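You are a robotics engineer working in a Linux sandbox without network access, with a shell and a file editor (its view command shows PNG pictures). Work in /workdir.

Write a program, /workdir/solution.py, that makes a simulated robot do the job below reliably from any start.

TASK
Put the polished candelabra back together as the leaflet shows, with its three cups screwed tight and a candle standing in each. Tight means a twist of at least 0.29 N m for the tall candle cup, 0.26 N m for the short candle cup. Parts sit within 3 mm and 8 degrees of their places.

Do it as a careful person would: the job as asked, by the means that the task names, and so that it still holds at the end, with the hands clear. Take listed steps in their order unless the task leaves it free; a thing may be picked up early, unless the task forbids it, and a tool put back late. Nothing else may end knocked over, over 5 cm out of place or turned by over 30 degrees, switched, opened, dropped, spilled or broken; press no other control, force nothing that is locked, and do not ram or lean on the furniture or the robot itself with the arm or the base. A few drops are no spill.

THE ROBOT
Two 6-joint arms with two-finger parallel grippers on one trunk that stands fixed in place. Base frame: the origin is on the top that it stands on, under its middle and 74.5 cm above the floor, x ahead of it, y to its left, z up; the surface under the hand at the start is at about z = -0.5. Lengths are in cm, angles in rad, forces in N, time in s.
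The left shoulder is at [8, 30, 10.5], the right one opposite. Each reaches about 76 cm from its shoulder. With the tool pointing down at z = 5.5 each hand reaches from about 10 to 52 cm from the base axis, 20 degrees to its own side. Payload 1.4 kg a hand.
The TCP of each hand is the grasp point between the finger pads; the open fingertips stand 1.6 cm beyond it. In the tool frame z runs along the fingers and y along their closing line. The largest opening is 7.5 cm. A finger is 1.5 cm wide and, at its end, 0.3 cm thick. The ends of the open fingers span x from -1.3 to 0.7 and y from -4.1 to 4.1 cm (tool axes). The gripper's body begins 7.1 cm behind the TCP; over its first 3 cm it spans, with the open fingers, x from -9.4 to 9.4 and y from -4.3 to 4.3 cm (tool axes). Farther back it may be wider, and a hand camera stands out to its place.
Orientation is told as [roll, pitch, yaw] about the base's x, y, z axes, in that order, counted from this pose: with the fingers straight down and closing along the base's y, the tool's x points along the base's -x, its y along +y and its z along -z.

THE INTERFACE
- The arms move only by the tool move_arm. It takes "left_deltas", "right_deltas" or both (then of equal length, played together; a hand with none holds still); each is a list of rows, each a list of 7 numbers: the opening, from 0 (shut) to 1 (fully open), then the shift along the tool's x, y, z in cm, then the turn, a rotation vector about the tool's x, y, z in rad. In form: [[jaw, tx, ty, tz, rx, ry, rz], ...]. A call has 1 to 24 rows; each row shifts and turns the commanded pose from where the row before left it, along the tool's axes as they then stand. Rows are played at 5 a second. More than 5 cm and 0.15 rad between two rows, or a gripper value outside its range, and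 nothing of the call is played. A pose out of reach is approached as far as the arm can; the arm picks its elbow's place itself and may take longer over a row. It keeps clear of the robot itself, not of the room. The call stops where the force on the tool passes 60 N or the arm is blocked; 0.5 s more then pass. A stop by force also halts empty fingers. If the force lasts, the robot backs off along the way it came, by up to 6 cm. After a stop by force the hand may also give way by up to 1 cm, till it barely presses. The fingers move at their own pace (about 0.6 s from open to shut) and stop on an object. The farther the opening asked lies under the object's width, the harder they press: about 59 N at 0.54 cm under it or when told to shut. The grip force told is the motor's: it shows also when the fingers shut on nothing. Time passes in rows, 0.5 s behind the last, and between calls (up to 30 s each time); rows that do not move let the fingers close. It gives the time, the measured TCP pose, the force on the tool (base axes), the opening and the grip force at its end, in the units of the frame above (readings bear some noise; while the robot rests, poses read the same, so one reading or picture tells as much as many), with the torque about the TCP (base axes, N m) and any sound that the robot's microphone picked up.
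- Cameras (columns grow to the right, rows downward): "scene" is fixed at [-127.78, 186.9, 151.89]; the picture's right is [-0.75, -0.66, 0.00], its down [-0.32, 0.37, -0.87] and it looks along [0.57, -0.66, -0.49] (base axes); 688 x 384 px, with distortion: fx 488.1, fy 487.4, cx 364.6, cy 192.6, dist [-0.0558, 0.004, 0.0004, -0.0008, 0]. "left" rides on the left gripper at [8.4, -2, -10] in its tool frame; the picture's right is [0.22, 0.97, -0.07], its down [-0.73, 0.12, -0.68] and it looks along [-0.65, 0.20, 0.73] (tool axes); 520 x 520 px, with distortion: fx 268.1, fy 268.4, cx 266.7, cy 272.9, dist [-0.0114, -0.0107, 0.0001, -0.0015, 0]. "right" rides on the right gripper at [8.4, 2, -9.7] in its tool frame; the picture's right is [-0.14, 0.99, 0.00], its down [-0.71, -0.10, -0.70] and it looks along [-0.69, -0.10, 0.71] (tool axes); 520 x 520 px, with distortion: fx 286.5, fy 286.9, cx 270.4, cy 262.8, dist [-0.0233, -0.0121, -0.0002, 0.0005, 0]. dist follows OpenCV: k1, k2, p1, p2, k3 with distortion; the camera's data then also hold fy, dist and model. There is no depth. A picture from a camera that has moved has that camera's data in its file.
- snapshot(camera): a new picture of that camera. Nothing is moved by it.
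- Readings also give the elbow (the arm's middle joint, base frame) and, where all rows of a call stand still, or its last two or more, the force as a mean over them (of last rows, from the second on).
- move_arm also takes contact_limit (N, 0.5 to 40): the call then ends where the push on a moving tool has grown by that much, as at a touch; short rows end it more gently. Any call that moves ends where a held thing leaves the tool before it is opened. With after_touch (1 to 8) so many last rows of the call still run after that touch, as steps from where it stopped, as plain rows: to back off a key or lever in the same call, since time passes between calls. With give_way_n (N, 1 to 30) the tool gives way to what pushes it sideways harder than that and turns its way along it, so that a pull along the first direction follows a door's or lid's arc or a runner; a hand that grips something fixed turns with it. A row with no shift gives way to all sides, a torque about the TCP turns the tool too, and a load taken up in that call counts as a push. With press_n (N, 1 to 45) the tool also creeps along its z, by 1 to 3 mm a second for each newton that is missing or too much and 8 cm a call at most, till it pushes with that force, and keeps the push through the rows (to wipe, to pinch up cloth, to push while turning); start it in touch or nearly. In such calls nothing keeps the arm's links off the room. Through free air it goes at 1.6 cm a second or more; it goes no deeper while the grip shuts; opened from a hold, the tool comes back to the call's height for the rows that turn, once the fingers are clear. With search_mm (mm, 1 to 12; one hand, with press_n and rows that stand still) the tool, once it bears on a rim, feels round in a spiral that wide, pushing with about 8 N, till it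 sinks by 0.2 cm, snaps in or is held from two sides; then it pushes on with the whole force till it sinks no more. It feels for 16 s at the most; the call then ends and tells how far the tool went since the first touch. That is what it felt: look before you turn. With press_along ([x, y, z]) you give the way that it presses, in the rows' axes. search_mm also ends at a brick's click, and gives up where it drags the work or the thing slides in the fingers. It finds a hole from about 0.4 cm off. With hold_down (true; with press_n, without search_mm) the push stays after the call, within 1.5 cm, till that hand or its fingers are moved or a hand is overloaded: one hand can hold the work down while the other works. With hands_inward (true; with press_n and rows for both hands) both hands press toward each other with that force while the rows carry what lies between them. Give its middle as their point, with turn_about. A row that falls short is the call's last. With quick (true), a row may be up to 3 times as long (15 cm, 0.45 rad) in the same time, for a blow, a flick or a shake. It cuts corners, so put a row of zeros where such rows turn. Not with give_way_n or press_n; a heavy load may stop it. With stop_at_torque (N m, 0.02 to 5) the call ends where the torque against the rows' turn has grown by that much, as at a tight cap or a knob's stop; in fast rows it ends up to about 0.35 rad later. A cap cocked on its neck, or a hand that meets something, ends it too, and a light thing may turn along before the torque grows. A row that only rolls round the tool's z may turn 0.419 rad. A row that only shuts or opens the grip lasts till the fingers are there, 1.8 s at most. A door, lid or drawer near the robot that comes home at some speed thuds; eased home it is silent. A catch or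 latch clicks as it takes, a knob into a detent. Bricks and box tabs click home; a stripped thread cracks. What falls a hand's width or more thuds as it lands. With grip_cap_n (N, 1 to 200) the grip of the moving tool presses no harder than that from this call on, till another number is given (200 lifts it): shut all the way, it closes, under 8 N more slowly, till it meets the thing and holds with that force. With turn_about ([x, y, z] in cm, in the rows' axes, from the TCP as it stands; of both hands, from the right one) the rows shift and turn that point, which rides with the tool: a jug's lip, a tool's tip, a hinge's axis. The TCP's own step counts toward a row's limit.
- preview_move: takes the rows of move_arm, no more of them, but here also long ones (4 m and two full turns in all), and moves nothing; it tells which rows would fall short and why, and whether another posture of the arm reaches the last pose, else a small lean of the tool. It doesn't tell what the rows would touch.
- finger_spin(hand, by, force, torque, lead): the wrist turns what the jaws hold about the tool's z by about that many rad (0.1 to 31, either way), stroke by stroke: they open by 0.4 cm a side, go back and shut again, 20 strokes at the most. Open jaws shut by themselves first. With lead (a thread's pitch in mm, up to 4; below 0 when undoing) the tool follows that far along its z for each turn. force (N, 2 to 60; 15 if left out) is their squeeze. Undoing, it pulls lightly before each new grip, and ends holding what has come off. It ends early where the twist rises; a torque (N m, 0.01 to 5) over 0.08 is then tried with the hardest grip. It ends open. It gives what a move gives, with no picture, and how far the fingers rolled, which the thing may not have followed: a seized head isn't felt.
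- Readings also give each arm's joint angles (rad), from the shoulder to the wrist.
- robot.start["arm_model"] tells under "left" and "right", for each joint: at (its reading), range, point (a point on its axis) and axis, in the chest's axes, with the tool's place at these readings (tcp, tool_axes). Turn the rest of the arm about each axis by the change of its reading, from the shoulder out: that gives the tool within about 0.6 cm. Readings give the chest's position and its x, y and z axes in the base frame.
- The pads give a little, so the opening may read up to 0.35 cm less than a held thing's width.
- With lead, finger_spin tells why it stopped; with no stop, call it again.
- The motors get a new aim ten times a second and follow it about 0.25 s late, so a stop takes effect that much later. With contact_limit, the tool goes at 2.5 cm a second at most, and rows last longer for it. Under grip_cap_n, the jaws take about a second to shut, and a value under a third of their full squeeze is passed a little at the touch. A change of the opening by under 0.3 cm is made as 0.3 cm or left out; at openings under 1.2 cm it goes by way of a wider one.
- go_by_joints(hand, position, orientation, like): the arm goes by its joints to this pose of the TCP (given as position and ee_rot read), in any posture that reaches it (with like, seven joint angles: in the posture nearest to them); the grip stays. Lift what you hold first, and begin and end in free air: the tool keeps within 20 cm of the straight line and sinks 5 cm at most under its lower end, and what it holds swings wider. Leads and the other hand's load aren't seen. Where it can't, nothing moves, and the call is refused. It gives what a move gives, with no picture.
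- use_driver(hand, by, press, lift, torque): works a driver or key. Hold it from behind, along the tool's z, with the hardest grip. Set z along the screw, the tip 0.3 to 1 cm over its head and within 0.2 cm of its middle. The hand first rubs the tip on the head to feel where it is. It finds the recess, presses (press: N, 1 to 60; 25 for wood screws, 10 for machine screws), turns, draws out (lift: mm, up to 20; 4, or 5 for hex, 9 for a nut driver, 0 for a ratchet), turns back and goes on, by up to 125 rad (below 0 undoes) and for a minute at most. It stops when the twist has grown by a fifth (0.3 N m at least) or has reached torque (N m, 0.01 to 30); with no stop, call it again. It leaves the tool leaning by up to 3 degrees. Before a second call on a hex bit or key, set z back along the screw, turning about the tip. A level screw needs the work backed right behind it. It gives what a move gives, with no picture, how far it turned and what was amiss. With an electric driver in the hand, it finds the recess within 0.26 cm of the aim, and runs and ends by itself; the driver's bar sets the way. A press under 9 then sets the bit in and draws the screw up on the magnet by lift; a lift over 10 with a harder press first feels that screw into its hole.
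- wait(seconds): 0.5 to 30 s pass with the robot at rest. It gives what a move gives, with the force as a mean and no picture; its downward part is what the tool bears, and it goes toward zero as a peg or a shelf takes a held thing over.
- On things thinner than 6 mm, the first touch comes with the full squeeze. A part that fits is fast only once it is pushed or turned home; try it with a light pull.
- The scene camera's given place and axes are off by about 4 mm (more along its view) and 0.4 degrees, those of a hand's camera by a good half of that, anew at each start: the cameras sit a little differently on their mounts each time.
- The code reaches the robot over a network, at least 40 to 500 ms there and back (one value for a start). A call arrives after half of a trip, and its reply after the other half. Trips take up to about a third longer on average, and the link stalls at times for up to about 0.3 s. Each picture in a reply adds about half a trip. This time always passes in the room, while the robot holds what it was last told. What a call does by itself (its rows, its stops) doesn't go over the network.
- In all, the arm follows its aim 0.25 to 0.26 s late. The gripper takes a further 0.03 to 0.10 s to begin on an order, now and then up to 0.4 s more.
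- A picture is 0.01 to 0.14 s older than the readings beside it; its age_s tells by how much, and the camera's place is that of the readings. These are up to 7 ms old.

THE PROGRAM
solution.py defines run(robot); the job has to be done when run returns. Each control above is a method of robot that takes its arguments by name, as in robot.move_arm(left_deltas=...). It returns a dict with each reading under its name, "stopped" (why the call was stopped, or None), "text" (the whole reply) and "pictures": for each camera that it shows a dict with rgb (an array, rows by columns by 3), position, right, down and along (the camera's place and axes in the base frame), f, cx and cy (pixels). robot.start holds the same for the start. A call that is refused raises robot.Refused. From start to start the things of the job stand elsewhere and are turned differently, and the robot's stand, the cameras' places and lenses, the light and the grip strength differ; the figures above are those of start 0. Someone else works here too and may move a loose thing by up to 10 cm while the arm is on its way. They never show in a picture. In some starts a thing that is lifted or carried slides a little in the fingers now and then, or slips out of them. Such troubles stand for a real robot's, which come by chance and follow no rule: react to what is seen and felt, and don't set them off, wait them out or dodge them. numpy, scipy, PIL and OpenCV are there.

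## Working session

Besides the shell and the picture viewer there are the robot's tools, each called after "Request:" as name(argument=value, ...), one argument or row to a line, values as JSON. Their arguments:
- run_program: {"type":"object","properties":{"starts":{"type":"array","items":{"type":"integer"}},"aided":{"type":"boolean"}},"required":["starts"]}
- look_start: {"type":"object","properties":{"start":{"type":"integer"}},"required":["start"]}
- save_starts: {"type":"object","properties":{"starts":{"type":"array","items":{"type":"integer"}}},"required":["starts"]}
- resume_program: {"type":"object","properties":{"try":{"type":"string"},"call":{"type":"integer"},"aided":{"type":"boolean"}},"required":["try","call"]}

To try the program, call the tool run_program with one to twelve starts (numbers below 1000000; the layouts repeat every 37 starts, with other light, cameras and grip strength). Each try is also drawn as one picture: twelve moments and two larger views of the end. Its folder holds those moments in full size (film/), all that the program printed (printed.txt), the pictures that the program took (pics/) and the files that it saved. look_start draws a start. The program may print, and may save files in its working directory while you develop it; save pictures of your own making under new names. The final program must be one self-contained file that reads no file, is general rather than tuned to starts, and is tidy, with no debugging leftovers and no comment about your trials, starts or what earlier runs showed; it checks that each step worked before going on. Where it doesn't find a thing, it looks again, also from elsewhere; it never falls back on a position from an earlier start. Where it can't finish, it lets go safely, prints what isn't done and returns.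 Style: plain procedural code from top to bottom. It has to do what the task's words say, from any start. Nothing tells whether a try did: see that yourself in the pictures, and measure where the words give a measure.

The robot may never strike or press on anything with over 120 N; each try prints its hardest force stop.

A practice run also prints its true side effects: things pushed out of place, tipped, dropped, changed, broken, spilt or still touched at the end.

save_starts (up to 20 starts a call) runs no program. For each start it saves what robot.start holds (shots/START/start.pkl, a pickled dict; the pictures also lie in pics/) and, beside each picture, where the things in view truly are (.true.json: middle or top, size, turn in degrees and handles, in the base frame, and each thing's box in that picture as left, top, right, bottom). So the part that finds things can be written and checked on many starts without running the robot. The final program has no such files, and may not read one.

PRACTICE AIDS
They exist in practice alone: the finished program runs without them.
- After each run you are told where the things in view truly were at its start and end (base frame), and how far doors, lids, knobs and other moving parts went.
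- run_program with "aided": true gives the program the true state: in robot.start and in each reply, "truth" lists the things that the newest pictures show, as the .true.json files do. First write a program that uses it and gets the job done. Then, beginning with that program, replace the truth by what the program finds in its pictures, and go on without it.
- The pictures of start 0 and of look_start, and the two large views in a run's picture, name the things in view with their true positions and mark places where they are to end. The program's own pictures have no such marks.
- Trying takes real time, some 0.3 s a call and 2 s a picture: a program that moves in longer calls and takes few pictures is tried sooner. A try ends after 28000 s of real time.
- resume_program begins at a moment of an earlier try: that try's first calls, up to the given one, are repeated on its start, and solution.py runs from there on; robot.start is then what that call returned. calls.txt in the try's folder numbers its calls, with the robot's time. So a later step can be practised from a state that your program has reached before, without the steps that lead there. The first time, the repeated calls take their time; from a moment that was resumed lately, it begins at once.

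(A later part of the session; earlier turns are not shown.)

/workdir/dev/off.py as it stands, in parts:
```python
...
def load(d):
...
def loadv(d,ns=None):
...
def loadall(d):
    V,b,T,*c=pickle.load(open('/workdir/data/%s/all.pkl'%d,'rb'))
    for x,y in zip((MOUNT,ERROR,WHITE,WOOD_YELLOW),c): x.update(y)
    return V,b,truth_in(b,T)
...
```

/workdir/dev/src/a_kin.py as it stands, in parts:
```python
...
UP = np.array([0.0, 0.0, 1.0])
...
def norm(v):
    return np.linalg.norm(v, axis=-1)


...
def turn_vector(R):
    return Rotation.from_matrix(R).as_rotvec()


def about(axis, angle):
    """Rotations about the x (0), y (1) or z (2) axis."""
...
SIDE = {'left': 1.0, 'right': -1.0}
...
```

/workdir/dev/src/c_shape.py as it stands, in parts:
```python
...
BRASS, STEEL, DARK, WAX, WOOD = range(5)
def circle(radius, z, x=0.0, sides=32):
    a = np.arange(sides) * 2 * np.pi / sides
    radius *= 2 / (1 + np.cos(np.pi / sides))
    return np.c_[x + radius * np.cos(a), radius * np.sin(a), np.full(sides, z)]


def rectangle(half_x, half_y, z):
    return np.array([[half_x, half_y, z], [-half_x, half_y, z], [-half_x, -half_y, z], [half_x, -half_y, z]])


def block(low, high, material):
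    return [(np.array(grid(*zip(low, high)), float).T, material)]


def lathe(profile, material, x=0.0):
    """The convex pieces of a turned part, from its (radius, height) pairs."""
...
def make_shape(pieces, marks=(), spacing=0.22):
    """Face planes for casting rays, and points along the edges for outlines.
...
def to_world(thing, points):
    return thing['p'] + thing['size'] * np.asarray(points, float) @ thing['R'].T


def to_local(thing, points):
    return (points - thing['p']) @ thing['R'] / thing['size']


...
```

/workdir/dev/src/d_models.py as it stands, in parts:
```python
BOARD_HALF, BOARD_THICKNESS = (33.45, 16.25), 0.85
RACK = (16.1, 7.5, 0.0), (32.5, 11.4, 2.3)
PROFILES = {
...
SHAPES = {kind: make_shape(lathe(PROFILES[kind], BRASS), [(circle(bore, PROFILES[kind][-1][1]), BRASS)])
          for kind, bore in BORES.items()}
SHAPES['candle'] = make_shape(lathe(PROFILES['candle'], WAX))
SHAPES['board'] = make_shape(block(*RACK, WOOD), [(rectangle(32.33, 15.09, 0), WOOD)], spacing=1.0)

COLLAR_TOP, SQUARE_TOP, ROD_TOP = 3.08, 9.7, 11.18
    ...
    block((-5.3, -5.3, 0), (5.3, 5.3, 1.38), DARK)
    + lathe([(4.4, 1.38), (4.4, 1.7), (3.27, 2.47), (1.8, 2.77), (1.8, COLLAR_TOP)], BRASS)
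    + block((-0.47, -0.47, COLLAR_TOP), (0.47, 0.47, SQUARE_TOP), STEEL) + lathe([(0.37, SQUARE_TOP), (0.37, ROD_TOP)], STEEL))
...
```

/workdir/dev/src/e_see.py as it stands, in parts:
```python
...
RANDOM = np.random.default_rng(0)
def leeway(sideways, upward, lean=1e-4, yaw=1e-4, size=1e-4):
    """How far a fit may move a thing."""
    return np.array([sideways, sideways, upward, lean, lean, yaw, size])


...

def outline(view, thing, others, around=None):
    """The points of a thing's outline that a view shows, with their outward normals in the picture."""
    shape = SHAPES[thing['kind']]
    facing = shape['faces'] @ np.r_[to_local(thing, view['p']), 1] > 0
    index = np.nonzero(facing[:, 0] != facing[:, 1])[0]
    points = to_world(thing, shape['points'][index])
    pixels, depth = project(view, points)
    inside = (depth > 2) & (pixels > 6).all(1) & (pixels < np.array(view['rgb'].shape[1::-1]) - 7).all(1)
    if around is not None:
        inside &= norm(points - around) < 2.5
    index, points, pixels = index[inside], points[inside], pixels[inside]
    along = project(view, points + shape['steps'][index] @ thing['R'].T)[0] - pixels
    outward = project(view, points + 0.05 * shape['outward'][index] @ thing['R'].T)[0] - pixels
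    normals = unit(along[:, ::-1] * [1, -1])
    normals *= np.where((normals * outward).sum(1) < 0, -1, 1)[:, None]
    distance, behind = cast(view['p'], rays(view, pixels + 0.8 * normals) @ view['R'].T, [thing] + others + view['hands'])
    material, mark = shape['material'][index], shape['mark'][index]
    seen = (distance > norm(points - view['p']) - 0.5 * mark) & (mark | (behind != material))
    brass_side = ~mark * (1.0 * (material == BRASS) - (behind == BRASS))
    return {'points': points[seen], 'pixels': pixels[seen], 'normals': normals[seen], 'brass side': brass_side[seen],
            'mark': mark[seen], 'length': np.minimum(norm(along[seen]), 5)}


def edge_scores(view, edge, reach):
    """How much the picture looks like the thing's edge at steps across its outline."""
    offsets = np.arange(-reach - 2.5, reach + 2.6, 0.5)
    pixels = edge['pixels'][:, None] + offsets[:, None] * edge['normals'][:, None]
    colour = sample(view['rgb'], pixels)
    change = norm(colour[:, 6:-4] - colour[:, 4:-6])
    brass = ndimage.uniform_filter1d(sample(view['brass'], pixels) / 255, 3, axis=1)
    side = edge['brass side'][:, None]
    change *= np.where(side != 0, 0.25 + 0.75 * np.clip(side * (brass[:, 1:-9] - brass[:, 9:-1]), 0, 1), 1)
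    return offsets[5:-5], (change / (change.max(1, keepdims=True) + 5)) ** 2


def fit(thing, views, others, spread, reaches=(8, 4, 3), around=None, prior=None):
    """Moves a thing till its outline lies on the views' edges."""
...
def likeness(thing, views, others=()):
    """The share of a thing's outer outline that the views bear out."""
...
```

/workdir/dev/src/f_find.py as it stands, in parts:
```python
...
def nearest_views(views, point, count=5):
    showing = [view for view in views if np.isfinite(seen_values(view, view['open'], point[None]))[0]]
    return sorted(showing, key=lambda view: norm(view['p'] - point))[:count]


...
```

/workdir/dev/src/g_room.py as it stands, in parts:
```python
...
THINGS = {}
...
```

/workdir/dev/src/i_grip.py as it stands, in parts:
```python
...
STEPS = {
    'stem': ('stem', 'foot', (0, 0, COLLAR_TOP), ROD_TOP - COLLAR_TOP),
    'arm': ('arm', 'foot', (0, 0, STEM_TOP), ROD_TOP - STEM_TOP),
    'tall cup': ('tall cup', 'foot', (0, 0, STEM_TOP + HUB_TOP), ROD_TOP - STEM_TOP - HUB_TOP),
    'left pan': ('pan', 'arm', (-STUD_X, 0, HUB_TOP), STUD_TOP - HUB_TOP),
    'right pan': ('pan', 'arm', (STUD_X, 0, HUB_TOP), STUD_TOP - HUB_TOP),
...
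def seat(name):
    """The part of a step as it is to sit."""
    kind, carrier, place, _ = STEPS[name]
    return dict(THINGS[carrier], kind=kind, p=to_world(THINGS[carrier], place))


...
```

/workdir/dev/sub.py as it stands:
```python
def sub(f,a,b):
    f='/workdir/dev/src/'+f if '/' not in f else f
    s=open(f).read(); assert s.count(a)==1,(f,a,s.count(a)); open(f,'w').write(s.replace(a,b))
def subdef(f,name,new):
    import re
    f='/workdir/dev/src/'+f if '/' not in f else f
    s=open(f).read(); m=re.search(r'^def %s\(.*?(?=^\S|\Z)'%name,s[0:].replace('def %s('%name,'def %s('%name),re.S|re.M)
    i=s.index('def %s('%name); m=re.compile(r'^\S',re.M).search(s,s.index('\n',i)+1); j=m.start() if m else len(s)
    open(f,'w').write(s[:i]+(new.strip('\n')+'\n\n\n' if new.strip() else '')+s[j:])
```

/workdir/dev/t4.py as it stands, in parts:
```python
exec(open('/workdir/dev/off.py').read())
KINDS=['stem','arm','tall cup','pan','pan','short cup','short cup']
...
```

View /tmp/a.png

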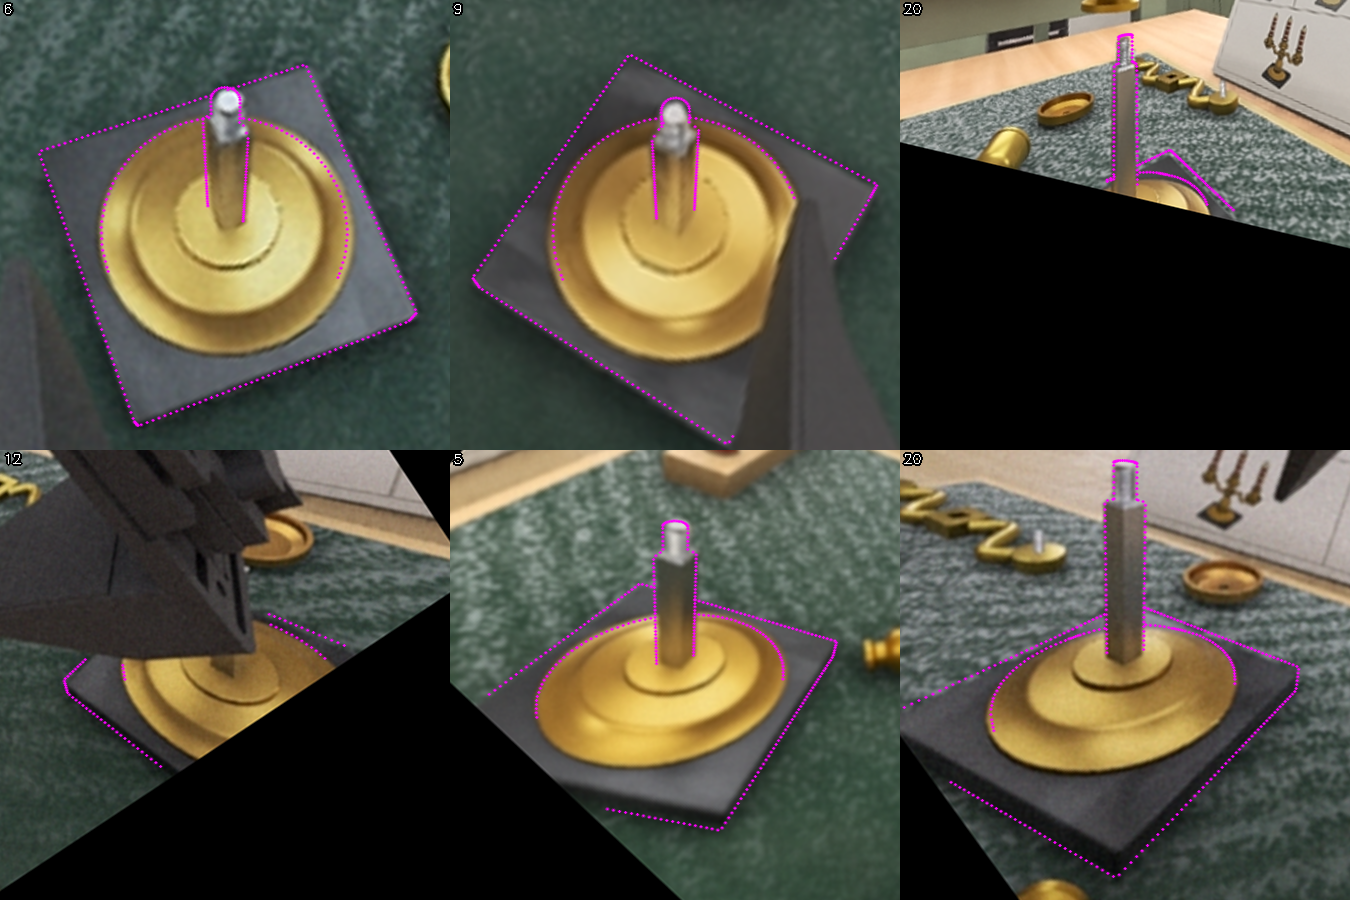

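```bash
cd /workdir/dev; cat > /tmp/e.py <<'E'
exec(open('/workdir/dev/sub.py').read())
sub('e_see.py',"- 0.5 * mark)","- 0.25 * (1 + mark))")
exec(open('/workdir/dev/off.py').read())
SHAPES['ring']=make_shape(lathe([(4.4,0),(4.4,.15)],BRASS)); SHAPES['sq']=make_shape(lathe([(.1,0),(.1,.01)],BRASS),[(rectangle(5.3,5.3,0),DARK)])
SHAPES['c2']=make_shape(lathe([(.1,0),(.1,.01)],BRASS),[(circle(3.27,0),DARK)]);SHAPES['c3']=make_shape(lathe([(.1,0),(.1,.01)],BRASS),[(circle(1.8,0),DARK)])
SHAPES['rod']=make_shape(block((-0.47, -0.47, COLLAR_TOP), (0.47, 0.47, SQUARE_TOP), STEEL) + lathe([(0.37, SQUARE_TOP), (0.37, ROD_TOP)], STEEL))
for d in '0 1 2 3 4 5 6 7 8 9 10 11'.split():
    V,b,T,*c=pickle.load(open('/workdir/data/%s/all.pkl'%d,'rb')); s=[t for t in T if 'board' in t['name']][0]['size'][0]/66.9; loadall(d)
    W=nearest_views(V,b['p']+UP,10); o=[]
    for k,z,r in ('ring',1.38,4.4),('sq',1.38,5.3),('c2',2.47,3.27),('c3',3.08,1.8):
        t=fit(dict(b,kind=k,size=s,p=b['p']+z*s*UP),W,[dict(b,kind='rod')],leeway(.3,.5,yaw=.03,size=.05),(6,3,2)); o.append('%s z%.2f r%.2f l%.2f'%(k,(t['p']-b['p'])[2]/s,r*t['size']/s,likeness(t,W)))
    print(d,*o)
E
python3 /tmp/e.py
```

```text
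0 ring z1.48 r4.45 l0.92 sq z1.21 r5.29 l0.06 c2 z2.31 r3.22 l0.13 c3 z2.93 r1.77 l0.07
1 ring z1.52 r4.47 l0.96 sq z1.28 r5.28 l0.05 c2 z2.31 r3.23 l0.09 c3 z2.88 r1.78 l0.04
2 ring z1.56 r4.45 l0.88 sq z1.29 r5.29 l0.20 c2 z2.39 r3.23 l0.08 c3 z2.99 r1.78 l0.07
3 ring z1.52 r4.47 l0.96 sq z1.24 r5.27 l0.06 c2 z2.28 r3.20 l0.10 c3 z2.92 r1.78 l0.12
4 ring z1.52 r4.45 l0.94 sq z1.24 r5.30 l0.12 c2 z2.38 r3.23 l0.06 c3 z2.96 r1.77 l0.04
5 ring z1.45 r4.43 l0.91 sq z1.23 r5.27 l0.07 c2 z2.35 r3.19 l0.10 c3 z2.89 r1.77 l0.08
6 ring z1.44 r4.44 l0.89 sq z1.22 r5.26 l0.06 c2 z2.27 r3.21 l0.10 c3 z2.86 r1.76 l0.05
7 ring z1.47 r4.46 l0.91 sq z1.25 r5.30 l0.03 c2 z2.34 r3.24 l0.09 c3 z2.95 r1.78 l0.00
8 ring z1.54 r4.46 l0.92 sq z1.24 r5.30 l0.04 c2 z2.51 r3.39 l0.09 c3 z2.82 r1.80 l0.09
9 ring z1.47 r4.47 l0.97 sq z1.21 r5.27 l0.09 c2 z2.28 r3.22 l0.14 c3 z2.92 r1.77 l0.08
10 ring z1.53 r4.43 l0.94 sq z1.29 r5.26 l0.04 c2 z2.34 r3.20 l0.14 c3 z2.94 r1.76 l0.05
11 ring z1.45 r4.44 l0.90 sq z1.22 r5.27 l0.03 c2 z2.27 r3.23 l0.08 c3 z2.94 r1.76 l0.01
```

```bash
cd /workdir/dev; cat > /tmp/e.py <<'E'
exec(open('/workdir/dev/sub.py').read())
sub('d_models.py',"rectangle(32.33, 15.09, 0)","rectangle(32.33, 15.09, 0.13)")
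sub('d_models.py',"(32.5, 11.4, 2.3)","(32.6, 11.4, 2.35)")
sub('d_models.py',"[(4.4, 1.38), (4.4, 1.7), (3.27, 2.47), (1.8, 2.77), (1.8, COLLAR_TOP)]","[(4.45, 1.38), (4.45, 1.72), (3.23, 2.47), (1.78, 2.77), (1.78, COLLAR_TOP)]")
sub('e_see.py','def outline(view, thing, others, around=None):','def part_outline(view, thing, others, around):')
sub('e_see.py',"[thing] + others + view['hands'])","others + view['hands'])")
sub('e_see.py',"def edge_scores(",'''def outline(view, thing, others, around=None):
    """The outline of a thing together with its 'load', the things that ride on it."""
    parts = [thing] + [dict(part, p=to_world(thing, part['p']), R=thing['R'] @ part['R']) for part in thing.get('load', ())]
    edges = [part_outline(view, part, parts + others, around) for part in parts]
    return {key: np.concatenate([edge[key] for edge in edges]) for key in edges[0]}


def edge_scores(''')
E
python3 /tmp/e.py; cat > /tmp/g1.py <<'E'
exec(open('/workdir/dev/off.py').read())
def whole(foot,mounted):
    THINGS['foot']=foot
    for n in STEPS:
        if n in mounted: THINGS[n]=seat(n)
    return dict(foot,load=[dict(THINGS[n],p=to_local(foot,THINGS[n]['p']),R=foot['R'].T@THINGS[n]['R']) for n in mounted])
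if sys.argv[0].endswith('g1.py'):
  for r,last in ('019_start8',130),('019_start2',150),('019_start9',66):
    V=loadv(r,range(last)); b=V[20]['things']['board']; b=fit(b,V[:16],[],leeway(2,2,1e-4,.1,.05),(6,3)); F=fit(dict(b,kind='foot'),nearest_views(V[:16],b['p']+UP,10),[],leeway(.3,.2,yaw=.03),(8,4,2)); print(r,b['size'],F['p']-b['p'])
    o=[];t0=time.process_time()
    for v,w in zip(V[16:],V[17:]):
        if w['call']!=v['call']+1: continue
        W=whole(F,v['mounted']); held=[dict(v['held'][h],p=v['arm'][h]['p']+v['arm'][h]['R']@v['held'][h]['p'],R=v['arm'][h]['R']@v['held'][h]['R']) for h in SIDE if v['held'][h]]
        G=dict(W,p=W['p']+RANDOM.normal(size=3)*[.3,.3,0],R=about(2,RANDOM.normal()*.03)@W['R'])
        t=fit(G,[v,w],held,leeway(.4,.01,yaw=.08),(12,6,3)); bad=dict(W,p=W['p']+[.8,.8,0],R=about(2,.2)@W['R']); bad=fit(bad,[v,w],held,leeway(.4,.01,yaw=.08),(12,6,3))
        o.append([v['n'],*(t['p']-F['p']),np.degrees(turn_vector(t['R']@F['R'].T)[2]),likeness(t,[v,w],held),likeness(bad,[v,w],held),norm(bad['p']-t['p'])+8*norm(turn_vector(bad['R']@t['R'].T))])
    o=np.array(o); print(len(o),'mean',o[:,1:].mean(0),'sd',o[:,1:].std(0),'%.2f s'%((time.process_time()-t0)/len(o)/2),'min like',o[:,5].min(),'bad',np.sort(o[o[:,7]>.4,6])); print(o[np.argsort(-norm(o[:,1:3]))[:3]])
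E
OMP_NUM_THREADS=1 python3 /tmp/g1.py
```

```text
019_start8 1.0084155591892316 [-0.02  0.01  0.12]
41 mean [ 0.02  0.1   0.   -0.44  0.61  0.38  1.3 ] sd [0.06 0.09 0.01 0.99 0.08 0.15 0.7 ] 0.08 s min like 0.4776712399100587 bad [0.21 0.22 0.22 0.23 0.23 0.24 0.25 0.25 0.26 0.26 0.27 0.27 0.27 0.28 0.28 0.28 0.28 0.28 0.28 0.29 0.29 0.33 0.33 0.41 0.41 0.41 0.41 0.44 0.47 0.49 0.5  0.53 0.55 0.56 0.6  0.61 0.62 0.62 0.63]
[[ 49.     0.13   0.2    0.02  -0.64   0.61   0.33   1.05]
 [ 31.     0.2    0.06   0.02   0.47   0.53   0.26   1.07]
 [110.     0.06   0.2   -0.01  -0.54   0.73   0.63   0.53]]
019_start2 1.032104578080469 [0.04 0.03 0.06]
49 mean [-0.04  0.03  0.   -0.63  0.66  0.28  2.45] sd [0.07 0.08 0.01 0.65 0.06 0.07 0.37] 0.05 s min like 0.5696894423560943 bad [0.15 0.15 0.16 0.16 0.17 0.17 0.17 0.18 0.19 0.25 0.25 0.26 0.27 0.27 0.27 0.28 0.28 0.29 0.29 0.29 0.29 0.3  0.3  0.3  0.3  0.3  0.3  0.3  0.3  0.3  0.31 0.31 0.31 0.31 0.31 0.31 0.31 0.31 0.32
 0.32 0.32 0.33 0.36 0.37 0.37 0.37 0.38 0.38 0.45]
[[ 43.     0.23  -0.08  -0.01  -0.59   0.57   0.31   1.91]
 [127.    -0.18   0.11  -0.01  -0.5    0.68   0.38   2.11]
 [133.    -0.18   0.1   -0.02  -0.67   0.68   0.45   1.6 ]]
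019_start9 0.9668666584955345 [ 0.05 -0.01  0.02]
19 mean [0.05 0.05 0.02 0.05 0.65 0.33 1.75] sd [0.07 0.09 0.01 0.89 0.06 0.03 0.37] 0.04 s min like 0.4849996591138706 bad [0.27 0.28 0.3  0.31 0.32 0.32 0.32 0.32 0.32 0.34 0.34 0.34 0.34 0.35 0.35 0.36 0.36 0.38 0.4 ]
[[57.    0.17  0.23  0.01 -0.07  0.66  0.38  1.09]
 [59.    0.13  0.2   0.02 -0.33  0.63  0.36  1.15]
 [39.    0.11  0.17  0.02  3.12  0.48  0.32  1.14]]
```

```bash
cd /workdir; ls dev dev/src; wc -l dev/src/*.py; cat dev/mk.sh; cat dev/src/a_kin.py dev/src/b_cal.py
```

```text
dev:
base.py
crop.py
exp0.py
exp1.py
exp2.py
exp3.py
exp4.py
exp5.py
fitkin.py
kin.py
lg
lib3.py
main.py
mk.sh
mont.py
off.py
pick_survey.py
sfm.py
src
sub.py
t4.py
t5.py
wrap.py

dev/src:
a_kin.py
b_cal.py
c_shape.py
d_models.py
e_see.py
f_find.py
g_room.py
h_move.py
i_grip.py
j_fetch.py
k_mount.py
l_run.py
  181 dev/src/a_kin.py
  121 dev/src/b_cal.py
   86 dev/src/c_shape.py
   52 dev/src/d_models.py
  176 dev/src/e_see.py
  157 dev/src/f_find.py
  136 dev/src/g_room.py
  154 dev/src/h_move.py
  130 dev/src/i_grip.py
  154 dev/src/j_fetch.py
  219 dev/src/k_mount.py
  113 dev/src/l_run.py
 1679 total
#!/bin/sh
cd /workdir/dev; (echo "import os; os.environ['OMP_NUM_THREADS']='1'"; cat src/*.py wrap.py $1) > ../solution.py; python3 -c "
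import time;t=time.time();exec(open('/workdir/solution.py').read());print('ok',round(time.time()-t,1))"
"""Puts the candelabra together: stem, arm, tall cup, drip pans, short cups, candles.

Lengths are in cm and angles in rad. A pose is a pair (position, rotation matrix) in the base frame.
"""
from functools import cache
from itertools import islice

import cv2
import numpy as np
from scipy import ndimage
from scipy.sparse.csgraph import dijkstra
from scipy.spatial import ConvexHull
from scipy.spatial.distance import cdist
from scipy.spatial.transform import Rotation

# ---------------------------------------------------------------- geometry

UP = np.array([0.0, 0.0, 1.0])
DOWN = np.diag([-1.0, 1.0, -1.0])


def norm(v):
    return np.linalg.norm(v, axis=-1)


def unit(v):
    v = np.asarray(v, float)
    return v / np.maximum(norm(v), 1e-9)[..., None]


def turn(vector):
    return Rotation.from_rotvec(vector).as_matrix()


def turn_vector(R):
    return Rotation.from_matrix(R).as_rotvec()


def about(axis, angle):
    """Rotations about the x (0), y (1) or z (2) axis."""
    angle = np.asarray(angle, float)
    R = np.zeros(angle.shape + (3, 3))
    j, k = (axis + 1) % 3, (axis + 2) % 3
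    R[..., axis, axis] = 1
    R[..., j, j] = R[..., k, k] = np.cos(angle)
    R[..., k, j] = np.sin(angle)
    R[..., j, k] = -np.sin(angle)
    return R


def inverse(R):
    return np.swapaxes(R, -1, -2)


def angle_between(a, b):
    return np.arccos(np.clip((unit(a) * unit(b)).sum(-1), -1, 1))


def swing(a, b):
    """The shortest rotation that takes direction a to direction b."""
    return turn(unit(np.cross(a, b) + [1e-12, 0, 0]) * angle_between(a, b))


def heading(v):
    return np.arctan2(v[..., 1], v[..., 0])


def wrap(angle, period=2 * np.pi):
    return (angle + period / 2) % period - period / 2


def grid(*axes):
    return [g.ravel() for g in np.meshgrid(*axes, indexing='ij')]


# ---------------------------------------------------------------- the arms

SIDE = {'left': 1.0, 'right': -1.0}
OTHER = {'left': 'right', 'right': 'left'}
UPPER_ARM, FOREARM, FOREARM_BEND, WRIST = 26.40, 25.226, 0.2403, 7.40
TCP_FROM_WRIST = np.array([4.40, 0.0, 16.63])
JOINT_LOW = np.array([-2.5, -1.536, 0.035, -1.536, -1.536, -2.059])
JOINT_HIGH = np.array([2.5, 2.059, 3.054, 1.536, 1.536, 2.059])

# What the readings miss, for each arm: six joint offsets, six joint flexes (per N m),
# the shift and turn of the camera on its bracket, and a shift and turn of the whole arm.
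ERROR_MEAN = np.r_[np.zeros(6), np.radians([0, 0.04, 0.06, 0.22, 0.6, 0.1]), np.zeros(12)]
ERROR_SPREAD = np.r_[np.radians([3, 0.7, 0.7, 3, 3, 3, 0.01, 0.03, 0.05, 0.12, 0.25, 0.4]),
                     0.3, 0.25, 0.3, np.radians([0.25, 0.25, 0.25]), 1.5, 1.5, 1.5, np.radians([0.3, 0.3, 0.01])]
ERROR = {hand: ERROR_MEAN.copy() for hand in SIDE}
MOUNT = {}


def shoulder(hand):
    return np.array([6.0, 30.0 * SIDE[hand], 10.5])


def mirrored(hand, q):
    """Joint angles of the right arm, for either arm."""
    s = -SIDE[hand]
    return np.asarray(q) * [s, 1, 1, 1, s, s]


def forward(hand, q):
    """Tool position, tool rotation and the places of the joints."""
    a = np.moveaxis(np.asarray(q, float), -1, 0)
    out = np.stack([np.cos(a[0]), np.sin(a[0]), 0 * a[0]], -1)
    pitch = a[1] + a[2] + a[3]
    joints = [shoulder(hand) + 2 * out]
    for length, lean in (UPPER_ARM, a[1]), (FOREARM, a[1] + a[2] - FOREARM_BEND), (WRIST, pitch):
        joints.append(joints[-1] + length * (np.sin(lean)[..., None] * out + np.cos(lean)[..., None] * UP))
    R = about(2, a[0]) @ about(1, pitch - np.pi) @ about(0, -a[4]) @ DOWN @ about(2, a[5])
    return joints[-1] + R @ TCP_FROM_WRIST, R, np.stack(joints, -2)


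def backward(hand, p, R):
    """Joint angles for a tool pose; out of reach, the elbow comes out straight."""
    w = p - R @ TCP_FROM_WRIST - shoulder(hand)
    M = about(2, -heading(w)) @ R @ DOWN
    pitch = np.arctan2(M[..., 0, 2], M[..., 2, 2]) + np.pi
    r = norm(w[..., :2]) - 2 - WRIST * np.sin(pitch)
    z = w[..., 2] - WRIST * np.cos(pitch)
    bend = np.arccos(np.clip((r * r + z * z - UPPER_ARM ** 2 - FOREARM ** 2) / (2 * UPPER_ARM * FOREARM), -1, 1))
    lean = np.arctan2(r, z) - np.arctan2(FOREARM * np.sin(bend), UPPER_ARM + FOREARM * np.cos(bend))
    elbow = bend + FOREARM_BEND
    return np.stack([heading(w), lean, elbow, pitch - lean - elbow, np.arcsin(np.clip(M[..., 1, 2], -1, 1)),
                     -np.arctan2(M[..., 1, 0], M[..., 1, 1])], -1)


def gravity_torques(hand, q):
    _, R, joints = forward(hand, q)
    j = np.moveaxis(joints, -2, 0)
    masses = [((j[0] + j[1]) / 2, 1.47), ((j[1] + j[2]) / 2, 0.98), (0.3 * j[2] + 0.7 * j[3], 0.47),
              (j[3] + R @ [0, 0, 2.0], 0.4), (j[3] + R @ [1.5, 0, 8.0], 0.75)]
    across = about(2, q[..., 0])[..., 1]
    axes = [across, across, across, (R @ about(2, -q[..., 5]))[..., 0], R[..., 2]]
    torques = np.zeros(q.shape)
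    for k, axis in enumerate(axes):
        lever = sum((centre - j[min(k, 3)]) * mass for centre, mass in masses[k:])
        torques[..., k + 1] = 0.0981 * (lever[..., 0] * axis[..., 1] - lever[..., 1] * axis[..., 0])
    return torques


def joint_errors(hand, q, error):
    return error[:6] + error[6:12] * gravity_torques(hand, q)


def link_angles(hand, p, R):
    """The angles at which the links truly stand with the tool at a pose."""
    lean = turn(ERROR[hand][21:])
    return backward(hand, (p - ERROR[hand][18:21] - shoulder(hand)) @ lean + shoulder(hand), lean.T @ R)


def motor_angles(hand, p, R):
    """What the motors have to read for the tool to be truly at a pose."""
    q = link_angles(hand, p, R)
    return q - joint_errors(hand, q - ERROR[hand][:6], ERROR[hand])


def true_pose(hand, q):
    p, R, _ = forward(hand, q + joint_errors(hand, q, ERROR[hand]))
    lean = turn(ERROR[hand][21:])
    return (p - shoulder(hand)) @ lean.T + shoulder(hand) + ERROR[hand][18:21], lean @ R


def joint_margin(hand, p, R):
    """How far the joints stay from their ends and from a straight elbow; below 0 out of reach."""
    q = link_angles(hand, p, R)
    both = np.stack([q, q - ERROR[hand][:6]])
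    return np.minimum(np.minimum(both - JOINT_LOW, JOINT_HIGH - both).min(-1).min(0), (q[..., 2] - 0.55) / 2)


def camera_pose(hand, p, R, error):
    return p + R @ (MOUNT[hand][0] + error[12:15]), R @ turn(error[15:18]) @ MOUNT[hand][1]


def read_pose(reply, hand):
    R = Rotation.from_euler('xyz', reply[hand + '_ee_rot']).as_matrix() @ DOWN
    return np.array(reply[hand + '_position'], float), R


# ---------------------------------------------------------------- pictures and calibration

def picture_axes(picture):
    return Rotation.from_matrix(np.c_[picture['right'], picture['down'], picture['along']]).as_matrix()


def note_mount(reply, hand):
    p, R = read_pose(reply, hand)
    picture = reply['pictures'][hand]
    MOUNT[hand] = R.T @ (picture['position'] - p), R.T @ picture_axes(picture)


def make_view(hand, picture, width):
    """A hand's picture without distortion, with the true poses of its camera and tool."""
    lens = np.array([[picture['f'], 0, picture['cx']], [0, picture.get('fy', picture['f']), picture['cy']], [0, 0, 1]])
    distortion, size = np.array(picture.get('dist', np.zeros(5)), float), picture['rgb'].shape[1::-1]
    K = cv2.getOptimalNewCameraMatrix(lens, distortion, size, 0)[0]
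    maps = cv2.initUndistortRectifyMap(lens, distortion, None, K, size, cv2.CV_32FC1)
    R = picture_axes(picture) @ MOUNT[hand][1].T
    view = {'hand': hand, 'K': K, 'width': width, 'q': backward(hand, picture['position'] - R @ MOUNT[hand][0], R),
            'rgb': cv2.remap(np.ascontiguousarray(picture['rgb']), *maps, cv2.INTER_CUBIC,
                             borderMode=cv2.BORDER_REPLICATE)}
    place_view(view, np.zeros(6))
    return view


def place_view(view, play):
    view['play'] = play
    view['tool'] = true_pose(view['hand'], view['q'] + play)
    view['p'], view['R'] = camera_pose(view['hand'], *view['tool'], ERROR[view['hand']])


def project(view, points):
    """Pixels and depths of points."""
    c = (points - view['p']) @ view['R'] @ view['K'].T
    return c[..., :2] / np.maximum(c[..., 2:], 0.3), c[..., 2]


def rays(view, pixels):
    """Directions of pixels, in the camera's axes."""
    return unit(np.c_[pixels, np.ones(len(pixels))] @ np.linalg.inv(view['K']).T)


def matched_rays(views):
    """For each two views that overlap: their numbers and the rays to the spots that both show."""
    sift = cv2.SIFT_create(contrastThreshold=0.012, nfeatures=2500)
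    spots, looks, pairs = [], [], []
    for view in views:
        grey = cv2.cvtColor(view['rgb'], cv2.COLOR_RGB2GRAY)
        keys, look = sift.detectAndCompute(cv2.normalize(grey, None, 0, 255, cv2.NORM_MINMAX), None)
        spots.append(rays(view, np.array([key.pt for key in keys]) - 0.25))
        looks.append(np.sqrt(look / np.maximum(look.sum(1, keepdims=True), 1)))
    for i, first in enumerate(views):
        for j, second in enumerate(views[:i]):
            alike = looks[i] @ looks[j].T
            own, partner = np.arange(len(alike)), alike.argmax(1)
            best, mutual = alike[own, partner], alike.argmax(0)[partner] == own
            alike[own, partner] = 0
            a, b = spots[i], spots[j][partner]
            miss = np.cross(a @ first['R'].T, b @ second['R'].T) @ unit(first['p'] - second['p'])
            keep = mutual & (1 - best < 0.65 * (1 - alike.max(1))) & (np.abs(miss) < 0.2) & (norm(a - b) > 0.02)
            if keep.sum() < 20:
                continue
            a, b = a[keep], b[keep]
            _, inliers = cv2.findEssentialMat(a[:, :2] / a[:, 2:], b[:, :2] / b[:, 2:], np.eye(3), cv2.RANSAC,
                                              0.999, 0.004)
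            if inliers is not None and np.count_nonzero(inliers) >= 15:
                pairs.append((i, j, a[inliers[:, 0] > 0], b[inliers[:, 0] > 0]))
    return pairs


def camera_slopes(view, play):
    """How a view's camera shifts and turns with its arm's errors (24) and the play of its joints (6)."""
    hand = view['hand']
    q = view['q'] + play
    steps = np.vstack([np.zeros(6), 1e-5 * np.eye(6)])
    p, R = camera_pose(hand, *true_pose(hand, q + steps), ERROR[hand])
    joints = np.c_[p[1:] - p[0], turn_vector(R[1:] @ R[0].T)].T / 1e-5
    return np.c_[joints, joints * gravity_torques(hand, q), np.kron(np.eye(2), view['tool'][1]),
                 np.eye(6, 3), np.c_[np.cross(np.eye(3), p[0] - shoulder(hand)), np.eye(3)].T], joints


def calibrate(views):
    """Finds the arms' errors that make the rays of matched spots meet. Gives the typical miss in rad."""
    pairs = matched_rays(views)
    n = len(views)
    mean = np.r_[ERROR_MEAN, ERROR_MEAN, np.zeros(6 * n)]
    trust = 1 / np.r_[ERROR_SPREAD, ERROR_SPREAD, np.tile(np.radians([0.06, 0.04, 0.04, 0.08, 0.1, 0.12]), n)] ** 2
    x = mean.copy()
    for step in range(26):
        ERROR['left'], ERROR['right'] = x[:24].copy(), x[24:48].copy()
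        slopes = np.zeros((6 * n, len(x)))
        for k, view in enumerate(views):
            own, arm = slice(48 + 6 * k, 54 + 6 * k), slice(0, 24) if view['hand'] == 'left' else slice(24, 48)
            place_view(view, x[own])
            slopes[6 * k:6 * k + 6, arm], slopes[6 * k:6 * k + 6, own] = camera_slopes(view, x[own])
        H, g, misses = np.zeros((6 * n, 6 * n)), np.zeros(6 * n), [[1.0]]
        for k, view in enumerate(views):
            # The fingertips are never far from where they are read; that ties the pictures to the base frame.
            J = np.c_[np.eye(3), np.cross(np.eye(3), view['tool'][0] - view['p']).T]
            H[6 * k:6 * k + 6, 6 * k:6 * k + 6] = J.T @ J
            g[6 * k:6 * k + 6] = J.T @ (view['tool'][0] - forward(view['hand'], view['q'])[0])
        tolerance = max(0.0012, 0.06 * 0.75 ** step)
        for i, j, a, b in pairs:
            a, b, t = a @ views[i]['R'].T, b @ views[j]['R'].T, views[i]['p'] - views[j]['p']
            ab, bt, ta = np.cross(a, b), np.cross(b, t), np.cross(t, a)
            size = np.hypot(norm(bt), norm(ta))
            miss = ab @ t / size
            grow = (miss / size)[:, None]
            shift = ab - grow * (np.cross(a, ta) + np.cross(bt, b))
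            J = np.c_[shift, np.cross(a, bt) - grow * (a @ t)[:, None] * ta,
                      -shift, np.cross(b, ta) + grow * (b @ t)[:, None] * bt] / size[:, None]
            weight = min(1.0, 60 / len(miss)) / (tolerance ** 2 + miss ** 2)
            index = np.r_[6 * i:6 * i + 6, 6 * j:6 * j + 6]
            H[np.ix_(index, index)] += J.T @ (J * weight[:, None])
            g[index] += J.T @ (weight * miss)
            misses.append(np.abs(miss))
        x -= np.linalg.solve(slopes.T @ H @ slopes + np.diag(trust), slopes.T @ g + trust * (x - mean))
    return np.median(np.concatenate(misses))
```

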